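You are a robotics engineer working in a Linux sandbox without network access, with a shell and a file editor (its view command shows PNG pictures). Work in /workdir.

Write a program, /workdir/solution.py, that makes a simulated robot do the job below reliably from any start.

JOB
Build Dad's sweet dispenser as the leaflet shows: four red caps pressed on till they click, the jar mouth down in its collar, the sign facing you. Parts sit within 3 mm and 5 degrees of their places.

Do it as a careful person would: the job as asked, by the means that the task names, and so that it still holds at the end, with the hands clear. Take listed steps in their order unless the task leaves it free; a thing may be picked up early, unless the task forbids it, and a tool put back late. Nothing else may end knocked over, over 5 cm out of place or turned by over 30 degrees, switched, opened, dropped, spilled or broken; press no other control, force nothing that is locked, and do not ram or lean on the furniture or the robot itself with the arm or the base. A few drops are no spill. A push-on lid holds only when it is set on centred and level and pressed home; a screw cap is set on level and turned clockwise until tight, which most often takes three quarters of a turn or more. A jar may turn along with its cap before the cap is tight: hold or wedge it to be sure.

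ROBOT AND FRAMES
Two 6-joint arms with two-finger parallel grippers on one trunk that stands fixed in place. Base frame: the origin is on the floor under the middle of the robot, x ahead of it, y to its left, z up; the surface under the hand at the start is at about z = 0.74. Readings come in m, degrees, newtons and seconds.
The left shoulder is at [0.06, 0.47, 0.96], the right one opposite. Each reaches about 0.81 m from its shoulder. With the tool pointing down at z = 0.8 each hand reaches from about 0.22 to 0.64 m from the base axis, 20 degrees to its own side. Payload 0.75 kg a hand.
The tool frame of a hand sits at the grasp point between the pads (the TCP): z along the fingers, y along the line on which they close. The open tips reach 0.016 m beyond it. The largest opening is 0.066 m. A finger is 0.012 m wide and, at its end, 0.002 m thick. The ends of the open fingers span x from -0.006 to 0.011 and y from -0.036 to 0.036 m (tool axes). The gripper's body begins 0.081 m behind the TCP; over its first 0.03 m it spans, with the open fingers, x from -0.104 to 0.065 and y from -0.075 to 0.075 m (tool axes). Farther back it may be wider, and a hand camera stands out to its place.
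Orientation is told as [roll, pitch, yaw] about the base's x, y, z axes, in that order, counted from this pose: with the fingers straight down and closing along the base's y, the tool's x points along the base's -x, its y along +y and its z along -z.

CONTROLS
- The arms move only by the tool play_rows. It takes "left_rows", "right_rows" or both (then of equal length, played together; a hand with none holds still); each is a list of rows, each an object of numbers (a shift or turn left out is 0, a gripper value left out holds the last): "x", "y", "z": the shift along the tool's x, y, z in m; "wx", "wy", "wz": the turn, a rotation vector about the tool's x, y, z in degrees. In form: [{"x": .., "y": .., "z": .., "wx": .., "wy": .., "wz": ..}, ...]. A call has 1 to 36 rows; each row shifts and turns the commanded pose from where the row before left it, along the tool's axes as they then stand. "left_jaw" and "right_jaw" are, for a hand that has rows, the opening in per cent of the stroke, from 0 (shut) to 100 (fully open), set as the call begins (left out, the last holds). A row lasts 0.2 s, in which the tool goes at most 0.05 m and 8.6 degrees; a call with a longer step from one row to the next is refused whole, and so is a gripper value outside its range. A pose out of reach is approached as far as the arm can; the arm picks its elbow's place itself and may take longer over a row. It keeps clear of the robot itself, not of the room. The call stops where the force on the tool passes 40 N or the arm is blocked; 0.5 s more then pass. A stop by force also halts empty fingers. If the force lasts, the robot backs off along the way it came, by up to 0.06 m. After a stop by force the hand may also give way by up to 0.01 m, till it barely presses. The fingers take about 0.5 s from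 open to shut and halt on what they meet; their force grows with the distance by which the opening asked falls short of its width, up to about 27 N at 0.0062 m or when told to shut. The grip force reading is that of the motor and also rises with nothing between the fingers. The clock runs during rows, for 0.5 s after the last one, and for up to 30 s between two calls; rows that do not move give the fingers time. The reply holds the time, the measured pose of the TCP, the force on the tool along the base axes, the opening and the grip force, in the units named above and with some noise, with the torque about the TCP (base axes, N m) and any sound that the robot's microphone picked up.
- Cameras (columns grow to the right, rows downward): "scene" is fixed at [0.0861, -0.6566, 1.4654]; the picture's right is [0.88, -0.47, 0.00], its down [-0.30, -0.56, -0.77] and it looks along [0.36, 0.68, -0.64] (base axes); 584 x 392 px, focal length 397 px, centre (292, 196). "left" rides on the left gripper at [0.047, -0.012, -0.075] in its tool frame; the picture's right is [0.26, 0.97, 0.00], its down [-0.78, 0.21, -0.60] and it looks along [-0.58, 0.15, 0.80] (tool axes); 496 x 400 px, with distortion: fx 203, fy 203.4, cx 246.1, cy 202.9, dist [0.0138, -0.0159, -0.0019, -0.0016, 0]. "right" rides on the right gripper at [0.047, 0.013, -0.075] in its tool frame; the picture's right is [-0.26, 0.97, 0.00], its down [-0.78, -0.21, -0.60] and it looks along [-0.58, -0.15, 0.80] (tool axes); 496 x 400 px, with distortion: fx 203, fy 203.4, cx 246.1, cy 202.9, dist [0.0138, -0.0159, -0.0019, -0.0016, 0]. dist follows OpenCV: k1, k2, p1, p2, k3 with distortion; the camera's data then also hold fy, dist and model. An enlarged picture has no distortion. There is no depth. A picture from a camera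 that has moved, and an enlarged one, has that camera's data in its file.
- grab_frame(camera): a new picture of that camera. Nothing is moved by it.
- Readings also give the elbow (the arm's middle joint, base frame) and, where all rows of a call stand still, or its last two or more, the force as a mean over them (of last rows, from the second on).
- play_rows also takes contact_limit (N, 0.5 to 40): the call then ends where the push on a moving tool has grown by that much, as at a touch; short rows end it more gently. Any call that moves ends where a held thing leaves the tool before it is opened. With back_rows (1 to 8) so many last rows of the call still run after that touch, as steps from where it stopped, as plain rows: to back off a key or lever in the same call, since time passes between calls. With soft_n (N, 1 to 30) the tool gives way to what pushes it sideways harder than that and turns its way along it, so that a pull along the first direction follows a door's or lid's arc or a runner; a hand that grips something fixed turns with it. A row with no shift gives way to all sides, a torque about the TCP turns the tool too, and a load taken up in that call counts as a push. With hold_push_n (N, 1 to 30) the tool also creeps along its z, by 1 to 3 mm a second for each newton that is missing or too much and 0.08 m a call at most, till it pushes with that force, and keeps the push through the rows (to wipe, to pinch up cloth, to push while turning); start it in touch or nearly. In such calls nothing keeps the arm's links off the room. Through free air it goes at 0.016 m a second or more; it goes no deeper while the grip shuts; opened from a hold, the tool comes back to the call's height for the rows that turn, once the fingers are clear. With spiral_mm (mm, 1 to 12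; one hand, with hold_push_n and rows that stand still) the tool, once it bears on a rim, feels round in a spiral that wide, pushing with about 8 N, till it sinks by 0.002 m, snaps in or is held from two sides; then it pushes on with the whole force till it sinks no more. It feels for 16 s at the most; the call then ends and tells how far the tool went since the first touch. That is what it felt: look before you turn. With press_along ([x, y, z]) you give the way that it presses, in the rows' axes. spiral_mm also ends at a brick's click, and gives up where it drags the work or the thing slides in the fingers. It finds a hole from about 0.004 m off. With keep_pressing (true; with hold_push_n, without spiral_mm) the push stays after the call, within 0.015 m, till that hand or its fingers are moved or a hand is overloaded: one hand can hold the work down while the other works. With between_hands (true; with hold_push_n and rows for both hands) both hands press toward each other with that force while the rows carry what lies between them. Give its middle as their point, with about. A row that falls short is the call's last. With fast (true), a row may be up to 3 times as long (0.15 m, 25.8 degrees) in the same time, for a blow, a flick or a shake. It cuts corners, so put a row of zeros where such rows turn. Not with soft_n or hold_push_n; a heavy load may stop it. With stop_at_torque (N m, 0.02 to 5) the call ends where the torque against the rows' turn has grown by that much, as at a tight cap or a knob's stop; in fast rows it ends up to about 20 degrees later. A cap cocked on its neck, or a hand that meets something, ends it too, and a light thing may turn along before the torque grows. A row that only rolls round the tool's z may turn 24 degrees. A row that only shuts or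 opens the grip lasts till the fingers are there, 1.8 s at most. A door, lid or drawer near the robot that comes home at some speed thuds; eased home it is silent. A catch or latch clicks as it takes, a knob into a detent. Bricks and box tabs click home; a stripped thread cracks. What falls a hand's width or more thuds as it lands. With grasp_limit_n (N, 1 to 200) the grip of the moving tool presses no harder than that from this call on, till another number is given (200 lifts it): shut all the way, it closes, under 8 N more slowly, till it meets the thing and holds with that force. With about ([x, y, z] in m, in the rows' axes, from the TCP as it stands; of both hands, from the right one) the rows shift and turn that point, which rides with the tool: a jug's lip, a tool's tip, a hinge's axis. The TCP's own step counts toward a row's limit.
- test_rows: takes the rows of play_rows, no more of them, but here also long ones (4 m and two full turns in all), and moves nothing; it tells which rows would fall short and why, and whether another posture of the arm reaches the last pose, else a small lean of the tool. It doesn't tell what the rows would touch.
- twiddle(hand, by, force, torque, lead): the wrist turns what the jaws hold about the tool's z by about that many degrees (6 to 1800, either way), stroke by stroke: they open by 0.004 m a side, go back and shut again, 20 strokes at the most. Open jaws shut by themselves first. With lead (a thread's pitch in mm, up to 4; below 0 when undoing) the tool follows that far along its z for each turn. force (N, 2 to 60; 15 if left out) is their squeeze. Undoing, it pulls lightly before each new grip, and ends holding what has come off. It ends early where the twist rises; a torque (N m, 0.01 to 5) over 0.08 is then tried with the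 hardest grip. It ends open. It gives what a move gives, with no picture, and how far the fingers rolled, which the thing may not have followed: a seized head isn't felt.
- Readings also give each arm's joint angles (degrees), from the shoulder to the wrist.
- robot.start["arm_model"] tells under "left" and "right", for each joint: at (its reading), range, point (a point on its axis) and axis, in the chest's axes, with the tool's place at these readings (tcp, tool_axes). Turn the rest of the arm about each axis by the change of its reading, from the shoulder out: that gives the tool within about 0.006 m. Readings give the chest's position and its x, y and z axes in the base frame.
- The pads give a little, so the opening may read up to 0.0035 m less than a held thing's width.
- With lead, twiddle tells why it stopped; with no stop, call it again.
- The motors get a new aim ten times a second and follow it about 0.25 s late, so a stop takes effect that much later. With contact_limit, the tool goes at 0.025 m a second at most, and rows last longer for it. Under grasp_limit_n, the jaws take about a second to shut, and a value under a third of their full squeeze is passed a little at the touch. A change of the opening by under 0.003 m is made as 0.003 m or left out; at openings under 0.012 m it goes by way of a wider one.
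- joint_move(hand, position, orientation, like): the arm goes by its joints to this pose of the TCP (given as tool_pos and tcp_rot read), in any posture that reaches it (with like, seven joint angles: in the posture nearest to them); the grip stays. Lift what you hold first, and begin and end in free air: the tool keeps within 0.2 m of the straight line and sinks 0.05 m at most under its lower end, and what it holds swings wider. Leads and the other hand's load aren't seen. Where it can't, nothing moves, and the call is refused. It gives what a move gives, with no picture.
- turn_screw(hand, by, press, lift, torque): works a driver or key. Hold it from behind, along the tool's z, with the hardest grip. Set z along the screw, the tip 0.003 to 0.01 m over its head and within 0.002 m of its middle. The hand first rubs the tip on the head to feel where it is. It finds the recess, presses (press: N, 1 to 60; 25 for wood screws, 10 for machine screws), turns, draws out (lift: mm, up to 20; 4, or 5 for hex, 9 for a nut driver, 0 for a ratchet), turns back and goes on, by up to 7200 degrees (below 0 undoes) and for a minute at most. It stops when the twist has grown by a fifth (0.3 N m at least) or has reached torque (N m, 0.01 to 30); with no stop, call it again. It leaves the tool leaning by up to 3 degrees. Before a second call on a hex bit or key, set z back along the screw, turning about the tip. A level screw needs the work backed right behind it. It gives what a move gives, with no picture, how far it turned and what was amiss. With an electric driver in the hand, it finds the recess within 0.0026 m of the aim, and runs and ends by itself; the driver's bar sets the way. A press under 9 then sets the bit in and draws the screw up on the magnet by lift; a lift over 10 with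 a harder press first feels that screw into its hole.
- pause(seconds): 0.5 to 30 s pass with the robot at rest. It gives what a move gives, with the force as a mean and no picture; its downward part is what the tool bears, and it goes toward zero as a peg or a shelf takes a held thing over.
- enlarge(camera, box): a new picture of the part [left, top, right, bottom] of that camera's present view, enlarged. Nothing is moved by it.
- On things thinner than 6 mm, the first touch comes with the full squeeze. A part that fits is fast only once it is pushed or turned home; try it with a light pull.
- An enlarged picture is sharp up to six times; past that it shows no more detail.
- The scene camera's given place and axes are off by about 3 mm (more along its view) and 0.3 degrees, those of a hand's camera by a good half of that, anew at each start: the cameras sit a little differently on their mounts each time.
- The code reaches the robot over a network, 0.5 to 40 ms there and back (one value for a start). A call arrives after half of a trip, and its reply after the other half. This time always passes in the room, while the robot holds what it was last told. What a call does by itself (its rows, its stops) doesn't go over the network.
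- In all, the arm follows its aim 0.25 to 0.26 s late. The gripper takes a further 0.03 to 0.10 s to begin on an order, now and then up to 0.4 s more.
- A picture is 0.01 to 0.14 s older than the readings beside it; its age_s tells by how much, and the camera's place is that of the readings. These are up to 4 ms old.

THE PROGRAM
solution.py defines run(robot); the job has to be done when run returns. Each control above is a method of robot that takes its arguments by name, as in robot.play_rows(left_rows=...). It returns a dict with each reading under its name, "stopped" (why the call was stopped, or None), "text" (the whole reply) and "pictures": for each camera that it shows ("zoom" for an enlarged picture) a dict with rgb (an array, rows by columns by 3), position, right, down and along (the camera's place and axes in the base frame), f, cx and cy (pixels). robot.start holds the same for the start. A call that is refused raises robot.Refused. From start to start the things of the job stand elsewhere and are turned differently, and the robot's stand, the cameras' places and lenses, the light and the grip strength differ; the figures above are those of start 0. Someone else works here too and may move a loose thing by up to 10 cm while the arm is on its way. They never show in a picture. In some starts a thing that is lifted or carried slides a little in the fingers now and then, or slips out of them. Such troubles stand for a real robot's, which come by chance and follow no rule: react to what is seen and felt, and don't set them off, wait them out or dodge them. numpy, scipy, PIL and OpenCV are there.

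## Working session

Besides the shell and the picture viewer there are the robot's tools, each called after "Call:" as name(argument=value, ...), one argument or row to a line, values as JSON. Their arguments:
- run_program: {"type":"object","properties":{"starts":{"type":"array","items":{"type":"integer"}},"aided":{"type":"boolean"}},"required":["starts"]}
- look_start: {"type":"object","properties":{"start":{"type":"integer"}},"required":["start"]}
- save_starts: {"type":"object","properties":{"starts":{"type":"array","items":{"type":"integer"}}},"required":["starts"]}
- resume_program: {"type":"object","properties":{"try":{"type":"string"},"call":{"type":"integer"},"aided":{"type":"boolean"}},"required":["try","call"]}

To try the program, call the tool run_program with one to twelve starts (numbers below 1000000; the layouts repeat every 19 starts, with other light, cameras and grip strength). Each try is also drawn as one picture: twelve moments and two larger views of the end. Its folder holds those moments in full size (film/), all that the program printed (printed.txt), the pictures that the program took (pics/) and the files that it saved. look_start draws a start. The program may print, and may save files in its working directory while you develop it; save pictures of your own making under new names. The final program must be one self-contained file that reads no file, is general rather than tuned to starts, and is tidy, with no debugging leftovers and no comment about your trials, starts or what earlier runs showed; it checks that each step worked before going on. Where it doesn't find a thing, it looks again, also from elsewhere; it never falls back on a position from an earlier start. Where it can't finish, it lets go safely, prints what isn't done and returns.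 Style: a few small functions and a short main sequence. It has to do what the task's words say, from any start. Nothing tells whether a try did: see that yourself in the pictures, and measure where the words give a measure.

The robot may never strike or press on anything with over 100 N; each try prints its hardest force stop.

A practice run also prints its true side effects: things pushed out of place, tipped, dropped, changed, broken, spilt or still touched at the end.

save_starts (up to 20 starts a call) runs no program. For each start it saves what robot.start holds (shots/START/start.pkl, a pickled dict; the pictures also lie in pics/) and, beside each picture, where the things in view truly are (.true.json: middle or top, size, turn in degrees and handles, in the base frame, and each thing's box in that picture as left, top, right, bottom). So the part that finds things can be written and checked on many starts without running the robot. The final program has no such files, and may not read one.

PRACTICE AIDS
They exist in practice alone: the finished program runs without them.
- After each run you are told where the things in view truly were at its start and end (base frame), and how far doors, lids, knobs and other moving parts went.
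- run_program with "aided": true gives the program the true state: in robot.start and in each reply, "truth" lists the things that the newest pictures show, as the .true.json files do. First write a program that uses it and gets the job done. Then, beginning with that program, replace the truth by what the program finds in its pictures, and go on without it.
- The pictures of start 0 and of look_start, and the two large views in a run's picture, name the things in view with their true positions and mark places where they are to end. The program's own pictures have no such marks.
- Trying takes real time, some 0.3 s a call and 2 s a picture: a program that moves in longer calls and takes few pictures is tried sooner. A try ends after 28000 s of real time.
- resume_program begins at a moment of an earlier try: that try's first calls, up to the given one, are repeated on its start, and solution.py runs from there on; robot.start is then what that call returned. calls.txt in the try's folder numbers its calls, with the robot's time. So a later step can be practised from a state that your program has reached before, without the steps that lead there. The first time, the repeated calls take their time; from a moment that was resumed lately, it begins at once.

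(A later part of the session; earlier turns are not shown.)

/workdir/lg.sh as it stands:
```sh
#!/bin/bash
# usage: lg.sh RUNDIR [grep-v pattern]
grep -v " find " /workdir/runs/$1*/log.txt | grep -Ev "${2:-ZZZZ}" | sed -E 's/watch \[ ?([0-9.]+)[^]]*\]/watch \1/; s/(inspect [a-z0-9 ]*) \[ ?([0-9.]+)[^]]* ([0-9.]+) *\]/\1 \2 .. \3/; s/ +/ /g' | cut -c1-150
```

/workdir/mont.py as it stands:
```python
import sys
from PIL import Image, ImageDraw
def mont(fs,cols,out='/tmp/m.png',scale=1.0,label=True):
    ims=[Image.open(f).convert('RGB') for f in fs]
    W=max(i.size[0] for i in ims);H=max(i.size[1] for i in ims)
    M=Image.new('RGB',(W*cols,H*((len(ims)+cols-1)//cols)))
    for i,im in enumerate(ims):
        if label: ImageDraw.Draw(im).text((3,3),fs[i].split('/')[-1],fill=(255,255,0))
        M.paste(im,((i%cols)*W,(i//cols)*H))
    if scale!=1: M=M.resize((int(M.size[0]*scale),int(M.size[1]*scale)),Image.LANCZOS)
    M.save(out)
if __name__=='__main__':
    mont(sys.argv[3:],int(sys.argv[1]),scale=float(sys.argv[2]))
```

Call:
run_program(
  starts=[170,171,172,173,174,175,176,177,178,179,180,181],
)

```text
start 170: the program ran to its end; ended at 1668 s after 893 calls; force stops 0; side effects: none; picture: runs/062_start170/film.png
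truly, at the start (base frame, m): oak dispenser base middle [0.544, -0.026, 0.759], turned 77.0 degrees; sweet chute middle [0.545, 0.175, 0.765], turned -90.0 degrees; grooved side board middle [0.545, 0.29, 0.816], turned -90.0 degrees; grooved side board middle [0.545, 0.36, 0.816], turned -90.0 degrees; dosing drum middle [0.399, 0.208, 0.773], turned -90.0 degrees; dispenser panel middle [0.58, -0.32, 0.78], turned -90.0 degrees; acrylic pane middle [0.58, -0.412, 0.78], turned -90.0 degrees; collared top plate middle [0.399, -0.279, 0.759], turned -139.0 degrees; upturned glass jar middle [0.36, -0.39, 0.793], turned -180.0 degrees; sweet dish middle [0.425, 0.329, 0.755], turned -30.0 degrees; chalkboard sign middle [0.58, -0.228, 0.773], turned -90.0 degrees; dowel cap middle [0.51, -0.212, 0.754], turned -90.0 degrees; dowel cap middle [0.51, -0.392, 0.754], turned -90.0 degrees; dowel cap middle [0.51, -0.272, 0.754], turned -90.0 degrees; dowel cap middle [0.494, -0.353, 0.754], turned 150.0 degrees; woodwork tray middle [0.475, 0.26, 0.759], turned -90.0 degrees
truly, at the end (base frame, m): oak dispenser base middle [0.368, -0.004, 0.759], turned -91.0 degrees; sweet chute middle [0.393, -0.004, 0.789], turned -91.0 degrees; grooved side board middle [0.392, -0.038, 0.824], turned 89.0 degrees; grooved side board middle [0.393, 0.03, 0.824], turned -91.0 degrees; dosing drum middle [0.393, -0.012, 0.844], turned -91.0 degrees; acrylic pane middle [0.359, -0.004, 0.84], turned 89.0 degrees; collared top plate middle [0.393, -0.005, 0.883], turned 88.0 degrees; upturned glass jar middle [0.393, -0.006, 0.929], turned 89.0 degrees; sweet dish middle [0.318, -0.004, 0.774], turned 59.0 degrees; chalkboard sign middle [0.305, -0.068, 0.783], turned -91.0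 degrees; dowel cap middle [0.372, -0.038, 0.89], turned 177.0 degrees; dowel cap middle [0.413, 0.029, 0.89], turned 166.0 degrees; dowel cap middle [0.412, -0.039, 0.89], turned 30.0 degrees; dowel cap middle [0.373, 0.03, 0.89], turned 30.0 degrees; fittings tray middle [0.475, -0.32, 0.751], turned -90.0 degrees
The dispenser is built.

start 171: the program ran to its end; ended at 1788 s after 900 calls; force stops 0; side effects: none; picture: runs/062_start171/film.png
truly, at the start (base frame, m): oak dispenser base middle [0.556, 0.034, 0.759], turned -95.0 degrees; sweet chute middle [0.545, 0.225, 0.765], turned -90.0 degrees; grooved side board middle [0.545, 0.34, 0.816], turned -90.0 degrees; grooved side board middle [0.545, 0.41, 0.816], turned -90.0 degrees; dosing drum middle [0.399, 0.257, 0.773], turned -90.0 degrees; dispenser panel middle [0.57, -0.27, 0.78], turned -91.0 degrees; acrylic pane middle [0.567, -0.362, 0.78], turned -91.0 degrees; collared top plate middle [0.385, -0.237, 0.759], turned -4.0 degrees; upturned glass jar middle [0.375, -0.371, 0.793], turned 89.0 degrees; sweet dish middle [0.382, 0.488, 0.749], turned -94.0 degrees; chalkboard sign middle [0.572, -0.178, 0.773], turned -91.0 degrees; dowel cap middle [0.502, -0.16, 0.754], turned -91.0 degrees; dowel cap middle [0.457, -0.304, 0.754], turned 67.0 degrees; dowel cap middle [0.501, -0.22, 0.754], turned -91.0 degrees; dowel cap middle [0.476, -0.352, 0.754], turned 119.0 degrees; fittings tray middle [0.465, -0.267, 0.751], turned -91.0 degrees
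truly, at the end (base frame, m): oak dispenser base middle [0.371, 0.011, 0.759], turned -91.0 degrees; sweet chute middle [0.397, 0.011, 0.789], turned -90.0 degrees; grooved side board middle [0.396, -0.023, 0.824], turned 89.0 degrees; grooved side board middle [0.397, 0.045, 0.824], turned -91.0 degrees; dosing drum middle [0.396, 0.004, 0.844], turned -91.0 degrees; acrylic pane middle [0.362, 0.011, 0.84], turned -91.0 degrees; collared top plate middle [0.396, 0.011, 0.883], turned -91.0 degrees; upturned glass jar middle [0.396, 0.013, 0.929], turned -1.0 degrees; sweet dish middle [0.32, 0.011, 0.774], turned -19.0 degrees; chalkboard sign middle [0.308, -0.054, 0.783], turned -90.0 degrees; dowel cap middle [0.377, 0.045, 0.89], turned 145.0 degrees; dowel cap middle [0.417, 0.044, 0.89], turned -130.0 degrees; dowel cap middle [0.376, -0.023, 0.89], turned -32.0 degrees; dowel cap middle [0.416, -0.024, 0.89], turned -1.0 degrees; woodwork tray middle [0.475, 0.31, 0.759], turned -90.0 degrees
The dispenser is built.

start 172: the program ran to its end; ended at 1667 s after 877 calls; force stops 0; side effects: none; picture: runs/062_start172/film.png
truly, at the start (base frame, m): oak dispenser base middle [0.553, 0.0, 0.759], turned -90.0 degrees; sweet chute middle [0.545, 0.225, 0.765], turned -90.0 degrees; grooved side board middle [0.545, 0.34, 0.816], turned -90.0 degrees; grooved side board middle [0.545, 0.41, 0.816], turned -90.0 degrees; dosing drum middle [0.399, 0.257, 0.773], turned -90.0 degrees; dispenser panel middle [0.58, -0.27, 0.78], turned -90.0 degrees; acrylic pane middle [0.58, -0.362, 0.78], turned -90.0 degrees; collared top plate middle [0.402, -0.218, 0.759], turned 30.0 degrees; upturned glass jar middle [0.419, -0.362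, 0.793], turned -16.0 degrees; sweet dish middle [0.383, 0.409, 0.755], turned -122.0 degrees; chalkboard sign middle [0.58, -0.178, 0.773], turned -90.0 degrees; dowel cap middle [0.51, -0.162, 0.754], turned -90.0 degrees; dowel cap middle [0.483, -0.322, 0.754], turned -179.0 degrees; dowel cap middle [0.51, -0.222, 0.754], turned -90.0 degrees; dowel cap middle [0.51, -0.282, 0.754], turned -90.0 degrees; woodwork tray middle [0.475, 0.31, 0.759], turned -90.0 degrees
truly, at the end (base frame, m): oak dispenser base middle [0.373, 0.017, 0.759], turned -89.0 degrees; sweet chute middle [0.397, 0.017, 0.789], turned -89.0 degrees; grooved side board middle [0.398, -0.017, 0.824], turned 91.0 degrees; grooved side board middle [0.397, 0.051, 0.824], turned -89.0 degrees; dosing drum middle [0.398, 0.01, 0.844], turned -89.0 degrees; acrylic pane middle [0.364, 0.016, 0.84], turned -89.0 degrees; collared top plate middle [0.398, 0.017, 0.883], turned -88.0 degrees; upturned glass jar middle [0.399, 0.017, 0.929], turned 92.0 degrees; sweet dish middle [0.321, 0.016, 0.774], turned -31.0 degrees; chalkboard sign middle [0.312, -0.05, 0.783], turned -89.0 degrees; dowel cap middle [0.378, -0.017, 0.89], turned -42.0 degrees; dowel cap middle [0.377, 0.051, 0.89], turned 47.0 degrees; dowel cap middle [0.418, -0.016, 0.89], turned 30.0 degrees; dowel cap middle [0.417, 0.052, 0.89], turned 89.0 degrees; woodwork tray middle [0.475, 0.31, 0.759], turned -90.0 degrees
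Mishap: the right arm was stopped: stopped in row 7 (right hand): the held thing left the tool; the commanded pose is now the measured one
Mishap: the base does not stand as planned
Mishap: the cap 1 is not where it was
The dispenser is built.

start 173: the program ran to its end; ended at 749 s after 361 calls; force stops 0; side effects: none; picture: runs/062_start173/film.png
truly, at the start (base frame, m): oak dispenser base middle [0.479, -0.019, 0.759], turned -100.0 degrees; sweet chute middle [0.497, 0.184, 0.765], turned -90.0 degrees; grooved side board middle [0.496, 0.299, 0.816], turned -90.0 degrees; grooved side board middle [0.496, 0.369, 0.816], turned -90.0 degrees; dosing drum middle [0.351, 0.216, 0.773], turned -90.0 degrees; dispenser panel middle [0.527, -0.329, 0.78], turned -93.0 degrees; acrylic pane middle [0.523, -0.421, 0.78], turned -93.0 degrees; collared top plate middle [0.365, -0.25, 0.759], turned -73.0 degrees; upturned glass jar middle [0.323, -0.439, 0.793], turned 107.0 degrees; sweet dish middle [0.332, 0.445, 0.749], turned -95.0 degrees; chalkboard sign middle [0.532, -0.237, 0.773], turned -93.0 degrees; dowel cap middle [0.463, -0.218, 0.754], turned -93.0 degrees; dowel cap middle [0.431, -0.351, 0.754], turned -120.0 degrees; dowel cap middle [0.46, -0.278, 0.754], turned -93.0 degrees; dowel cap middle [0.391, -0.384, 0.754], turned 55.0 degrees; woodwork tray middle [0.427, 0.268, 0.759], turned -90.0 degrees
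truly, at the end (base frame, m): oak dispenser base middle [0.368, 0.004, 0.759], turned -91.0 degrees; sweet chute middle [0.393, 0.004, 0.789], turned -91.0 degrees; grooved side board middle [0.393, 0.038, 0.824], turned -91.0 degrees; grooved side board middle [0.392, -0.03, 0.824], turned 89.0 degrees; dosing drum middle [0.327, 0.217, 0.772], turned -125.0 degrees; dispenser panel middle [0.527, -0.329, 0.78], turned -93.0 degrees; acrylic pane middle [0.523, -0.421, 0.78], turned -93.0 degrees; collared top plate middle [0.365, -0.25, 0.759], turned -73.0 degrees; upturned glass jar middle [0.323, -0.439, 0.793], turned 107.0 degrees; sweet dish middle [0.332, 0.445, 0.749], turned -95.0 degrees; chalkboard sign middle [0.532, -0.237, 0.773], turned -93.0 degrees; dowel cap middle [0.463, -0.218, 0.754], turned -93.0 degrees; dowel cap middle [0.431, -0.351, 0.754], turned -120.0 degrees; dowel cap middle [0.46, -0.278, 0.754], turned -93.0 degrees; dowel cap middle [0.391, -0.384, 0.754], turned 55.0 degrees; fittings tray middle [0.423, -0.324, 0.751], turned -93.0 degrees
Mishap: the left arm was stopped: stopped in row 7 (left hand): the held thing left the tool; the commanded pose is now the measured one
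Mishap: the drum is not where it was
Mishap: the drum is not where it was
Mishap: the drum is not where it was
Mishap: the drum is not where it was
Mishap: the drum is not where it was
Mishap: the drum is not where it was
Stopped: the drum is not where it was
Not in place: drum, acrylic pane, back panel, top plate, cap 1, cap 2, cap 3, cap 4, jar, dish, sign

start 174: the program ran to its end; ended at 1701 s after 901 calls; force stops 0; side effects: none; picture: runs/062_start174/film.png
truly, at the start (base frame, m): oak dispenser base middle [0.537, -0.095, 0.759], turned -92.0 degrees; sweet chute middle [0.545, 0.125, 0.765], turned -90.0 degrees; grooved side board middle [0.545, 0.24, 0.816], turned -90.0 degrees; grooved side board middle [0.545, 0.31, 0.816], turned -90.0 degrees; dosing drum middle [0.399, 0.157, 0.773], turned -90.0 degrees; dispenser panel middle [0.58, -0.37, 0.78], turned -90.0 degrees; acrylic pane middle [0.58, -0.462, 0.78], turned -90.0 degrees; collared top plate middle [0.422, -0.326, 0.759], turned -56.0 degrees; upturned glass jar middle [0.396, -0.43, 0.793], turned -84.0 degrees; sweet dish middle [0.446, 0.327, 0.755], turned 37.0 degrees; chalkboard sign middle [0.58, -0.278, 0.773], turned -90.0 degrees; dowel cap middle [0.51, -0.262, 0.754], turned -90.0 degrees; dowel cap middle [0.453, -0.419, 0.754], turned 13.0 degrees; dowel cap middle [0.51, -0.322, 0.754], turned -90.0 degrees; dowel cap middle [0.51, -0.382, 0.754], turned -90.0 degrees; fittings tray middle [0.475, -0.37, 0.751], turned -90.0 degrees
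truly, at the end (base frame, m): oak dispenser base middle [0.363, -0.052, 0.759], turned -89.0 degrees; sweet chute middle [0.389, -0.052, 0.789], turned -89.0 degrees; grooved side board middle [0.389, -0.086, 0.824], turned 90.0 degrees; grooved side board middle [0.388, -0.018, 0.824], turned -89.0 degrees; dosing drum middle [0.388, -0.061, 0.844], turned -89.0 degrees; acrylic pane middle [0.354, -0.052, 0.84], turned 91.0 degrees; collared top plate middle [0.389, -0.053, 0.883], turned 91.0 degrees; upturned glass jar middle [0.39, -0.052, 0.929], turned -90.0 degrees; sweet dish middle [0.312, -0.053, 0.774], turned -112.0 degrees; chalkboard sign middle [0.302, -0.12, 0.783], turned -89.0 degrees; dowel cap middle [0.368, -0.018, 0.89], turned -165.0 degrees; dowel cap middle [0.409, -0.086, 0.89], turned -106.0 degrees; dowel cap middle [0.369, -0.086, 0.89], turned 105.0 degrees; dowel cap middle [0.408, -0.018, 0.89], turned 105.0 degrees; fittings tray middle [0.477, -0.37, 0.751], turned -90.0 degrees
Mishap: the right arm was stopped: stopped in row 7 (right hand): the held thing left the tool; the commanded pose is now the measured one
The dispenser is built.

start 175: the program ran to its end; ended at 1554 s after 828 calls; force stops 0; side effects: none; picture: runs/062_start175/film.png
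truly, at the start (base frame, m): oak dispenser base middle [0.437, -0.026, 0.759], turned -87.0 degrees; sweet chute middle [0.445, 0.175, 0.765], turned -90.0 degrees; grooved side board middle [0.445, 0.29, 0.816], turned -90.0 degrees; grooved side board middle [0.445, 0.36, 0.816], turned -90.0 degrees; dosing drum middle [0.299, 0.207, 0.773], turned -90.0 degrees; dispenser panel middle [0.481, -0.32, 0.78], turned -91.0 degrees; acrylic pane middle [0.478, -0.412, 0.78], turned -91.0 degrees; collared top plate middle [0.334, -0.226, 0.759], turned 161.0 degrees; upturned glass jar middle [0.292, -0.331, 0.793], turned 111.0 degrees; sweet dish middle [0.3, 0.355, 0.755], turned -90.0 degrees; chalkboard sign middle [0.483, -0.228, 0.773], turned -91.0 degrees; dowel cap middle [0.414, -0.211, 0.754], turned -91.0 degrees; dowel cap middle [0.383, -0.38, 0.754], turned 8.0 degrees; dowel cap middle [0.412, -0.271, 0.754], turned -91.0 degrees; dowel cap middle [0.393, -0.325, 0.754], turned -37.0 degrees; woodwork tray middle [0.375, 0.26, 0.759], turned -90.0 degrees
truly, at the end (base frame, m): oak dispenser base middle [0.368, -0.002, 0.759], turned -91.0 degrees; sweet chute middle [0.393, -0.002, 0.789], turned -90.0 degrees; grooved side board middle [0.392, -0.036, 0.824], turned 89.0 degrees; grooved side board middle [0.393, 0.032, 0.824], turned -91.0 degrees; dosing drum middle [0.393, -0.01, 0.844], turned -90.0 degrees; dispenser panel middle [0.426, -0.002, 0.84], turned 89.0 degrees; acrylic pane middle [0.359, -0.001, 0.84], turned 89.0 degrees; collared top plate middle [0.392, -0.002, 0.883], turned -91.0 degrees; upturned glass jar middle [0.392, -0.002, 0.929], turned -90.0 degrees; sweet dish middle [0.317, -0.002, 0.774], turned -1.0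 degrees; chalkboard sign middle [0.305, -0.067, 0.783], turned -91.0 degrees; dowel cap middle [0.372, -0.036, 0.89], turned 163.0 degrees; dowel cap middle [0.413, 0.032, 0.89], turned -88.0 degrees; dowel cap middle [0.373, 0.032, 0.89], turned 160.0 degrees; dowel cap middle [0.412, -0.036, 0.89], turned -98.0 degrees; fittings tray middle [0.377, -0.317, 0.751], turned -92.0 degrees
The dispenser is built.

start 176: the program ran to its end; ended at 1637 s after 657 calls; force stops 0; side effects: none; picture: runs/062_start176/film.png
truly, at the start (base frame, m): oak dispenser base middle [0.511, -0.135, 0.759], turned -77.0 degrees; sweet chute middle [0.545, 0.075, 0.765], turned -90.0 degrees; grooved side board middle [0.545, 0.19, 0.816], turned -90.0 degrees; grooved side board middle [0.545, 0.26, 0.816], turned -90.0 degrees; dosing drum middle [0.399, 0.107, 0.773], turned -90.0 degrees; dispenser panel middle [0.58, -0.42, 0.78], turned -90.0 degrees; acrylic pane middle [0.58, -0.512, 0.78], turned -90.0 degrees; collared top plate middle [0.4, -0.34, 0.759], turned -90.0 degrees; upturned glass jar middle [0.389, -0.537, 0.793], turned 179.0 degrees; sweet dish middle [0.44, 0.276, 0.755], turned -158.0 degrees; chalkboard sign middle [0.58, -0.328, 0.773], turned -90.0 degrees; dowel cap middle [0.51, -0.312, 0.754], turned -90.0 degrees; dowel cap middle [0.51, -0.492, 0.754], turned -90.0 degrees; dowel cap middle [0.51, -0.372, 0.754], turned -90.0 degrees; dowel cap middle [0.505, -0.453, 0.754], turned -23.0 degrees; fittings tray middle [0.475, -0.42, 0.751], turned -90.0 degrees
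truly, at the end (base frame, m): oak dispenser base middle [0.385, -0.105, 0.759], turned -87.0 degrees; sweet chute middle [0.41, -0.104, 0.789], turned -88.0 degrees; grooved side board middle [0.545, 0.19, 0.816], turned -90.0 degrees; grooved side board middle [0.368, -0.177, 0.812], turned -86.0 degrees; dosing drum middle [0.399, 0.108, 0.773], turned -90.0 degrees; dispenser panel middle [0.58, -0.42, 0.78], turned -90.0 degrees; acrylic pane middle [0.58, -0.512, 0.78], turned -90.0 degrees; collared top plate middle [0.4, -0.34, 0.759], turned -90.0 degrees; upturned glass jar middle [0.389, -0.537, 0.793], turned 179.0 degrees; sweet dish middle [0.44, 0.276, 0.755], turned -158.0 degrees; chalkboard sign middle [0.58, -0.328, 0.773], turned -90.0 degrees; dowel cap middle [0.51, -0.312, 0.754], turned -90.0 degrees; dowel cap middle [0.51, -0.492, 0.754], turned -90.0 degrees; dowel cap middle [0.51, -0.372, 0.754], turned -90.0 degrees; dowel cap middle [0.505, -0.453, 0.754], turned -23.0 degrees; fittings tray middle [0.475, -0.42, 0.751], turned -90.0 degrees
Mishap: the base is not where it was
Mishap: the right side board is not where it was
Mishap: the right side board is not to be found
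Mishap: the right side board is not to be found
Mishap: the right side board is not to be found
Mishap: the right side board is not to be found
Mishap: the right side board is not to be found
Stopped: the right side board is not to be found
Not in place: right side board, left side board, drum, acrylic pane, back panel, top plate, cap 1, cap 2, cap 3, cap 4, jar, dish, sign

start 177: the program ran to its end; ended at 1631 s after 856 calls; force stops 0; side effects: none; picture: runs/062_start177/film.png
truly, at the start (base frame, m): oak dispenser base middle [0.484, 0.076, 0.759], turned -87.0 degrees; sweet chute middle [0.495, 0.275, 0.765], turned -90.0 degrees; grooved side board middle [0.495, 0.39, 0.816], turned -90.0 degrees; grooved side board middle [0.495, 0.46, 0.816], turned -90.0 degrees; dosing drum middle [0.349, 0.308, 0.773], turned -90.0 degrees; dispenser panel middle [0.53, -0.22, 0.78], turned -90.0 degrees; acrylic pane middle [0.53, -0.312, 0.78], turned -90.0 degrees; collared top plate middle [0.35, -0.14, 0.759], turned -90.0 degrees; upturned glass jar middle [0.308, -0.236, 0.793], turned 68.0 degrees; sweet dish middle [0.35, 0.455, 0.755], turned -90.0 degrees; chalkboard sign middle [0.53, -0.128, 0.773], turned -90.0 degrees; dowel cap middle [0.46, -0.112, 0.754], turned -90.0 degrees; dowel cap middle [0.403, -0.216, 0.754], turned -48.0 degrees; dowel cap middle [0.46, -0.172, 0.754], turned -90.0 degrees; dowel cap middle [0.406, -0.292, 0.754], turned -173.0 degrees; woodwork tray middle [0.425, 0.36, 0.759], turned -90.0 degrees
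truly, at the end (base frame, m): oak dispenser base middle [0.365, 0.047, 0.759], turned -91.0 degrees; sweet chute middle [0.391, 0.046, 0.789], turned -91.0 degrees; grooved side board middle [0.39, 0.08, 0.824], turned -91.0 degrees; grooved side board middle [0.389, 0.012, 0.824], turned 89.0 degrees; dosing drum middle [0.389, 0.038, 0.844], turned -90.0 degrees; acrylic pane middle [0.356, 0.047, 0.84], turned -91.0 degrees; collared top plate middle [0.389, 0.047, 0.883], turned -91.0 degrees; upturned glass jar middle [0.388, 0.048, 0.929], turned -2.0 degrees; sweet dish middle [0.314, 0.047, 0.774], turned 31.0 degrees; chalkboard sign middle [0.302, -0.018, 0.783], turned -91.0 degrees; dowel cap middle [0.369, 0.013, 0.89], turned -32.0 degrees; dowel cap middle [0.37, 0.081, 0.89], turned 158.0 degrees; dowel cap middle [0.409, 0.012, 0.89], turned -76.0 degrees; dowel cap middle [0.41, 0.08, 0.89], turned -7.0 degrees; woodwork tray middle [0.425, 0.36, 0.759], turned -90.0 degrees
The dispenser is built.

start 178: the program ran to its end; ended at 1640 s after 829 calls; force stops 0; side effects: none; picture: runs/062_start178/film.png
truly, at the start (base frame, m): oak dispenser base middle [0.426, -0.079, 0.759], turned -95.0 degrees; sweet chute middle [0.452, 0.13, 0.765], turned -89.0 degrees; grooved side board middle [0.45, 0.245, 0.816], turned -89.0 degrees; grooved side board middle [0.448, 0.315, 0.816], turned -89.0 degrees; dosing drum middle [0.306, 0.16, 0.773], turned -89.0 degrees; dispenser panel middle [0.48, -0.37, 0.78], turned -90.0 degrees; acrylic pane middle [0.48, -0.462, 0.78], turned -90.0 degrees; collared top plate middle [0.3, -0.29, 0.759], turned -90.0 degrees; upturned glass jar middle [0.286, -0.485, 0.793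], turned 28.0 degrees; sweet dish middle [0.327, 0.321, 0.755], turned -107.0 degrees; chalkboard sign middle [0.48, -0.278, 0.773], turned -90.0 degrees; dowel cap middle [0.41, -0.262, 0.754], turned -90.0 degrees; dowel cap middle [0.336, -0.367, 0.754], turned 124.0 degrees; dowel cap middle [0.41, -0.322, 0.754], turned -90.0 degrees; dowel cap middle [0.337, -0.427, 0.754], turned -82.0 degrees; fittings tray middle [0.375, -0.37, 0.751], turned -90.0 degrees
truly, at the end (base frame, m): oak dispenser base middle [0.36, -0.048, 0.759], turned -89.0 degrees; sweet chute middle [0.386, -0.048, 0.789], turned -89.0 degrees; grooved side board middle [0.386, -0.082, 0.824], turned 91.0 degrees; grooved side board middle [0.385, -0.014, 0.824], turned -89.0 degrees; dosing drum middle [0.385, -0.055, 0.844], turned -89.0 degrees; acrylic pane middle [0.352, -0.048, 0.84], turned 91.0 degrees; collared top plate middle [0.386, -0.047, 0.883], turned 91.0 degrees; upturned glass jar middle [0.387, -0.047, 0.929], turned 0.0 degrees; sweet dish middle [0.31, -0.049, 0.774], turned -167.0 degrees; chalkboard sign middle [0.299, -0.115, 0.783], turned -90.0 degrees; dowel cap middle [0.365, -0.014, 0.89], turned -130.0 degrees; dowel cap middle [0.405, -0.014, 0.89], turned 35.0 degrees; dowel cap middle [0.366, -0.082, 0.89], turned 162.0 degrees; dowel cap middle [0.406, -0.082, 0.89], turned 140.0 degrees; fittings tray middle [0.376, -0.37, 0.751], turned -90.0 degrees; woodwork tray middle [0.381, 0.214, 0.759], turned -89.0 degrees
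The dispenser is built.

start 179: the program ran to its end; ended at 1683 s after 886 calls; force stops 0; side effects: none; picture: runs/062_start179/film.png
truly, at the start (base frame, m): oak dispenser base middle [0.47, 0.083, 0.759], turned -90.0 degrees; sweet chute middle [0.495, 0.275, 0.765], turned -90.0 degrees; grooved side board middle [0.495, 0.39, 0.816], turned -90.0 degrees; grooved side board middle [0.495, 0.46, 0.816], turned -90.0 degrees; dosing drum middle [0.349, 0.307, 0.773], turned -90.0 degrees; dispenser panel middle [0.53, -0.22, 0.78], turned -90.0 degrees; acrylic pane middle [0.53, -0.312, 0.78], turned -90.0 degrees; collared top plate middle [0.35, -0.14, 0.759], turned -90.0 degrees; upturned glass jar middle [0.346, -0.312, 0.793], turned 76.0 degrees; sweet dish middle [0.383, 0.466, 0.755], turned -174.0 degrees; chalkboard sign middle [0.53, -0.128, 0.773], turned -90.0 degrees; dowel cap middle [0.46, -0.112, 0.754], turned -90.0 degrees; dowel cap middle [0.418, -0.199, 0.754], turned -15.0 degrees; dowel cap middle [0.46, -0.172, 0.754], turned -90.0 degrees; dowel cap middle [0.455, -0.261, 0.754], turned 7.0 degrees; woodwork tray middle [0.425, 0.36, 0.759], turned -90.0 degrees
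truly, at the end (base frame, m): oak dispenser base middle [0.361, 0.042, 0.759], turned -90.0 degrees; sweet chute middle [0.386, 0.042, 0.789], turned -90.0 degrees; grooved side board middle [0.386, 0.008, 0.824], turned 90.0 degrees; grooved side board middle [0.386, 0.076, 0.824], turned -90.0 degrees; dosing drum middle [0.386, 0.035, 0.844], turned -90.0 degrees; acrylic pane middle [0.352, 0.043, 0.84], turned -90.0 degrees; collared top plate middle [0.387, 0.042, 0.883], turned -90.0 degrees; upturned glass jar middle [0.388, 0.042, 0.929], turned 1.0 degrees; sweet dish middle [0.311, 0.041, 0.774], turned 21.0 degrees; chalkboard sign middle [0.299, -0.024, 0.783], turned -90.0 degrees; dowel cap middle [0.366, 0.008, 0.89], turned -14.0 degrees; dowel cap middle [0.406, 0.076, 0.89], turned 137.0 degrees; dowel cap middle [0.406, 0.008, 0.89], turned 16.0 degrees; dowel cap middle [0.366, 0.076, 0.89], turned -124.0 degrees; woodwork tray middle [0.425, 0.36, 0.759], turned -90.0 degrees
Mishap: the chute is not where it was
The dispenser is built.

start 180: the program ran to its end; ended at 1751 s after 942 calls; force stops 0; side effects: none; picture: runs/062_start180/film.png
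truly, at the start (base frame, m): oak dispenser base middle [0.462, -0.077, 0.759], turned 156.0 degrees; sweet chute middle [0.495, 0.125, 0.765], turned -90.0 degrees; grooved side board middle [0.495, 0.24, 0.816], turned -90.0 degrees; grooved side board middle [0.495, 0.31, 0.816], turned -90.0 degrees; dosing drum middle [0.349, 0.157, 0.773], turned -90.0 degrees; dispenser panel middle [0.53, -0.37, 0.78], turned -90.0 degrees; acrylic pane middle [0.53, -0.462, 0.78], turned -90.0 degrees; collared top plate middle [0.353, -0.302, 0.759], turned 81.0 degrees; upturned glass jar middle [0.322, -0.462, 0.793], turned -161.0 degrees; sweet dish middle [0.376, 0.33, 0.755], turned -33.0 degrees; chalkboard sign middle [0.53, -0.278, 0.773], turned -90.0 degrees; dowel cap middle [0.46, -0.262, 0.754], turned -90.0 degrees; dowel cap middle [0.405, -0.422, 0.754], turned -123.0 degrees; dowel cap middle [0.46, -0.322, 0.754], turned -90.0 degrees; dowel cap middle [0.43, -0.381, 0.754], turned -69.0 degrees; woodwork tray middle [0.425, 0.21, 0.759], turned -90.0 degrees
truly, at the end (base frame, m): oak dispenser base middle [0.364, -0.056, 0.759], turned -90.0 degrees; sweet chute middle [0.39, -0.056, 0.789], turned -90.0 degrees; grooved side board middle [0.389, -0.09, 0.824], turned 89.0 degrees; grooved side board middle [0.39, -0.022, 0.824], turned -91.0 degrees; dosing drum middle [0.39, -0.063, 0.844], turned -90.0 degrees; acrylic pane middle [0.356, -0.055, 0.84], turned -90.0 degrees; collared top plate middle [0.39, -0.055, 0.883], turned -90.0 degrees; upturned glass jar middle [0.391, -0.054, 0.929], turned -1.0 degrees; sweet dish middle [0.313, -0.056, 0.774], turned 56.0 degrees; chalkboard sign middle [0.301, -0.121, 0.783], turned -90.0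 degrees; dowel cap middle [0.369, -0.09, 0.89], turned 14.0 degrees; dowel cap middle [0.409, -0.09, 0.89], turned 146.0 degrees; dowel cap middle [0.37, -0.022, 0.89], turned 76.0 degrees; dowel cap middle [0.41, -0.022, 0.89], turned 36.0 degrees; fittings tray middle [0.426, -0.37, 0.751], turned -90.0 degrees
The dispenser is built.

start 181: the program ran to its end; ended at 1932 s after 1020 calls; force stops 0; side effects: none; picture: runs/062_start181/film.png
truly, at the start (base frame, m): oak dispenser base middle [0.604, -0.049, 0.759], turned -93.0 degrees; sweet chute middle [0.598, 0.178, 0.765], turned -88.0 degrees; grooved side board middle [0.595, 0.293, 0.816], turned -88.0 degrees; grooved side board middle [0.593, 0.363, 0.816], turned -88.0 degrees; dosing drum middle [0.451, 0.207, 0.773], turned -88.0 degrees; dispenser panel middle [0.63, -0.32, 0.78], turned -90.0 degrees; acrylic pane middle [0.63, -0.412, 0.78], turned -90.0 degrees; collared top plate middle [0.45, -0.24, 0.759], turned -90.0 degrees; upturned glass jar middle [0.454, -0.411, 0.793], turned 96.0 degrees; sweet dish middle [0.453, 0.324, 0.755], turned -139.0 degrees; chalkboard sign middle [0.63, -0.228, 0.773], turned -90.0 degrees; dowel cap middle [0.56, -0.212, 0.754], turned -90.0 degrees; dowel cap middle [0.486, -0.32, 0.754], turned -112.0 degrees; dowel cap middle [0.56, -0.272, 0.754], turned -90.0 degrees; dowel cap middle [0.523, -0.356, 0.754], turned 116.0 degrees; woodwork tray middle [0.525, 0.261, 0.759], turned -88.0 degrees
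truly, at the end (base frame, m): oak dispenser base middle [0.407, -0.001, 0.759], turned -88.0 degrees; sweet chute middle [0.433, 0.0, 0.789], turned -88.0 degrees; grooved side board middle [0.433, -0.034, 0.824], turned 92.0 degrees; grooved side board middle [0.431, 0.034, 0.824], turned -88.0 degrees; dosing drum middle [0.433, -0.007, 0.844], turned -88.0 degrees; acrylic pane middle [0.399, -0.001, 0.84], turned -88.0 degrees; collared top plate middle [0.433, 0.001, 0.883], turned 92.0 degrees; upturned glass jar middle [0.432, 0.0, 0.929], turned -88.0 degrees; sweet dish middle [0.357, -0.004, 0.774], turned -48.0 degrees; chalkboard sign middle [0.348, -0.07, 0.783], turned -88.0 degrees; dowel cap middle [0.413, -0.035, 0.89], turned -45.0 degrees; dowel cap middle [0.411, 0.033, 0.89], turned 113.0 degrees; dowel cap middle [0.453, -0.034, 0.89], turned 45.0 degrees; dowel cap middle [0.451, 0.035, 0.89], turned -66.0 degrees
Mishap: the right arm was stopped: stopped in row 7 (right hand): the held thing left the tool; the commanded pose is now the measured one
Mishap: the base does not stand as planned
Mishap: the cap 3 does not go in
The dispenser is built.
```

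```bash
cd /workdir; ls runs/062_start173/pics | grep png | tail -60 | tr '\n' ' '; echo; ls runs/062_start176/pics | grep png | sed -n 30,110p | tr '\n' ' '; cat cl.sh
```

```text
153_zoom.png 157_zoom.png 164_zoom.png 169_zoom.png 170_zoom.png 172_zoom.png 173_zoom.png 190_zoom.png 191_zoom.png 200_zoom.png 201_zoom.png 207_zoom.png 208_zoom.png 211_zoom.png 219_zoom.png 222_zoom.png 223_zoom.png 225_zoom.png 226_zoom.png 239_zoom.png 240_zoom.png 250_zoom.png 251_zoom.png 256_zoom.png 257_zoom.png 262_zoom.png 270_zoom.png 282_zoom.png 284_zoom.png 287_zoom.png 289_zoom.png 298_zoom.png 300_zoom.png 303_zoom.png 305_zoom.png 314_zoom.png 316_zoom.png 319_zoom.png 322_zoom.png 324_zoom.png 326_zoom.png 328_zoom.png 330_zoom.png 333_zoom.png 336_zoom.png 338_zoom.png 340_zoom.png 343_zoom.png 352_zoom.png 354_zoom.png 356_zoom.png 359_zoom.png 368_zoom.png 370_zoom.png 372_zoom.png 375_zoom.png 384_zoom.png 386_zoom.png 388_zoom.png 391_zoom.png 
083_zoom.png 087_zoom.png 090_zoom.png 094_zoom.png 100_zoom.png 104_zoom.png 112_zoom.png 115_zoom.png 140_zoom.png 148_zoom.png 152_zoom.png 153_zoom.png 155_zoom.png 156_zoom.png 170_zoom.png 171_zoom.png 175_zoom.png 176_zoom.png 182_zoom.png 183_zoom.png 187_zoom.png 194_zoom.png 197_zoom.png 216_zoom.png 226_zoom.png 229_zoom.png 230_zoom.png 233_zoom.png 234_zoom.png 244_zoom.png 246_zoom.png 248_zoom.png 252_zoom.png 271_zoom.png 281_zoom.png 283_zoom.png 285_zoom.png 287_zoom.png 289_zoom.png 291_zoom.png 294_zoom.png 296_zoom.png 298_zoom.png 300_zoom.png 302_zoom.png 304_zoom.png 308_zoom.png 310_zoom.png 312_zoom.png 315_zoom.png 318_zoom.png 320_zoom.png 323_zoom.png 325_zoom.png 327_zoom.png 331_zoom.png 333_zoom.png 335_zoom.png 337_zoom.png 339_zoom.png 341_zoom.png 345_zoom.png 347_zoom.png 349_zoom.png 351_zoom.png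 353_zoom.png 355_zoom.png 365_zoom.png 367_zoom.png 369_zoom.png 373_zoom.png 375_zoom.png 377_zoom.png 379_zoom.png 381_zoom.png 383_zoom.png 385_zoom.png 387_zoom.png 389_zoom.png 392_zoom.png 394_zoom.png #!/bin/bash
# compact log: cl.sh RUN [from] [to] ; creeps on one line
./lg.sh $1 "${4:-align|lower| gap}" | awk -v a=${2:-0} -v b=${3:-99999} '{n=substr($1,2)+0; if($1 ~ /^#/) cur=n} cur<a||cur>b{next} /creep/{gsub(/[\[\]]/," "); printf "%s|%.0f,%.0f,%s ",$3,$4,$5,$6; c=1; next} {if(c) print ""; c=0; print}' | sed -E 's/-0\.? /0 /g; s/-0,/0,/g; s/\. / /g'
```

View /workdir/runs/062_start176/film.png

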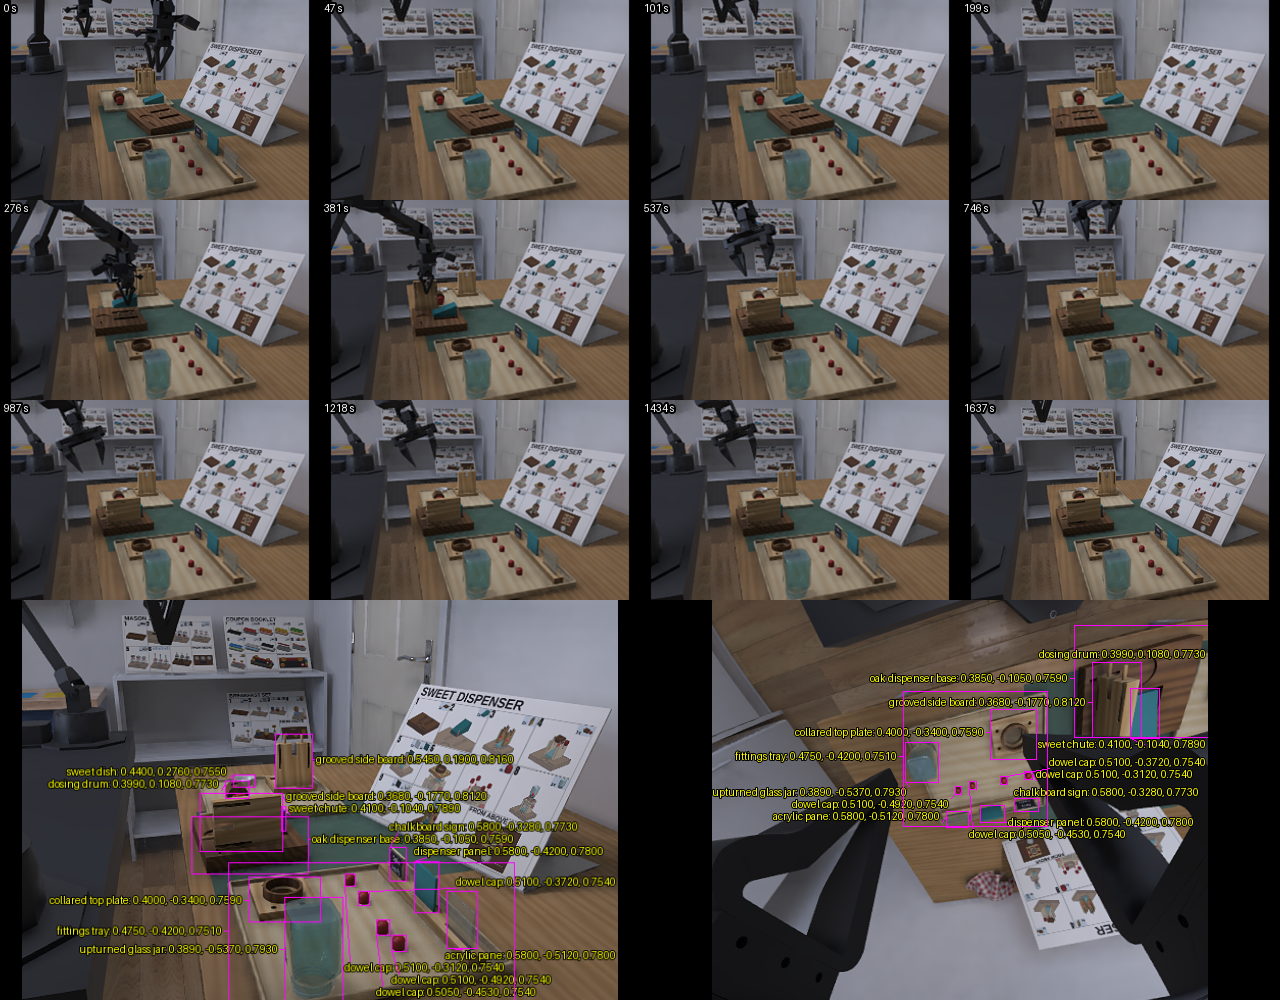

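```bash
cd /workdir && cd runs/062_start176/pics && python3 /workdir/mont.py 4 0.7 187_zoom.png 194_zoom.png 197_zoom.png 216_zoom.png 226_zoom.png 229_zoom.png 244_zoom.png 246_zoom.png; cp /tmp/m.png /tmp/m176.png; cd ../../062_start173/pics; python3 /workdir/mont.py 4 0.7 262_zoom.png 270_zoom.png 282_zoom.png 284_zoom.png 287_zoom.png 289_zoom.png 305_zoom.png 391_zoom.png; cat 289_zoom.json; sed -n 165,215p ../../062_start176/calls.txt | tr '\n' ';'
```

```text
{"position": [0.3643, 0.2867, 0.8945], "right": [0.9165, -0.3996, -0.0202], "down": [-0.2608, -0.6345, 0.7275], "along": [-0.3035, -0.6615, -0.6857], "f": 323.5, "cx": 246.1, "cy": 327.4, "age_s": 0.048}165 333.4 s enlarge;166 341.1 s play_rows;167 341.2 s enlarge;168 342.7 s play_rows;169 344.0 s play_rows;170 345.4 s play_rows;171 346.7 s play_rows;172 348.0 s play_rows;173 349.4 s play_rows;174 350.7 s play_rows;175 352.0 s play_rows;176 353.4 s play_rows;177 354.7 s play_rows;178 356.0 s play_rows;179 357.1 s play_rows;180 358.5 s play_rows;181 361.4 s play_rows;182 362.7 s play_rows;183 369.2 s play_rows;184 374.1 s play_rows;185 374.2 s enlarge;186 375.7 s play_rows;187 377.5 s play_rows;188 379.2 s play_rows;189 380.5 s play_rows;190 381.9 s play_rows;191 383.3 s play_rows;192 384.6 s play_rows;193 386.9 s play_rows;194 386.9 s enlarge;195 393.2 s play_rows;196 398.4 s play_rows;197 398.4 s enlarge;198 398.4 s enlarge;199 401.6 s play_rows;200 401.7 s enlarge;201 401.7 s enlarge;202 403.0 s play_rows;203 405.3 s play_rows;204 411.8 s play_rows;205 412.9 s play_rows;206 414.2 s play_rows;207 419.0 s play_rows;208 420.2 s play_rows;209 425.6 s play_rows;210 425.6 s enlarge;211 429.5 s play_rows;212 429.6 s enlarge;213 434.5 s play_rows;214 434.6 s enlarge;215 452.3 s play_rows;
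```

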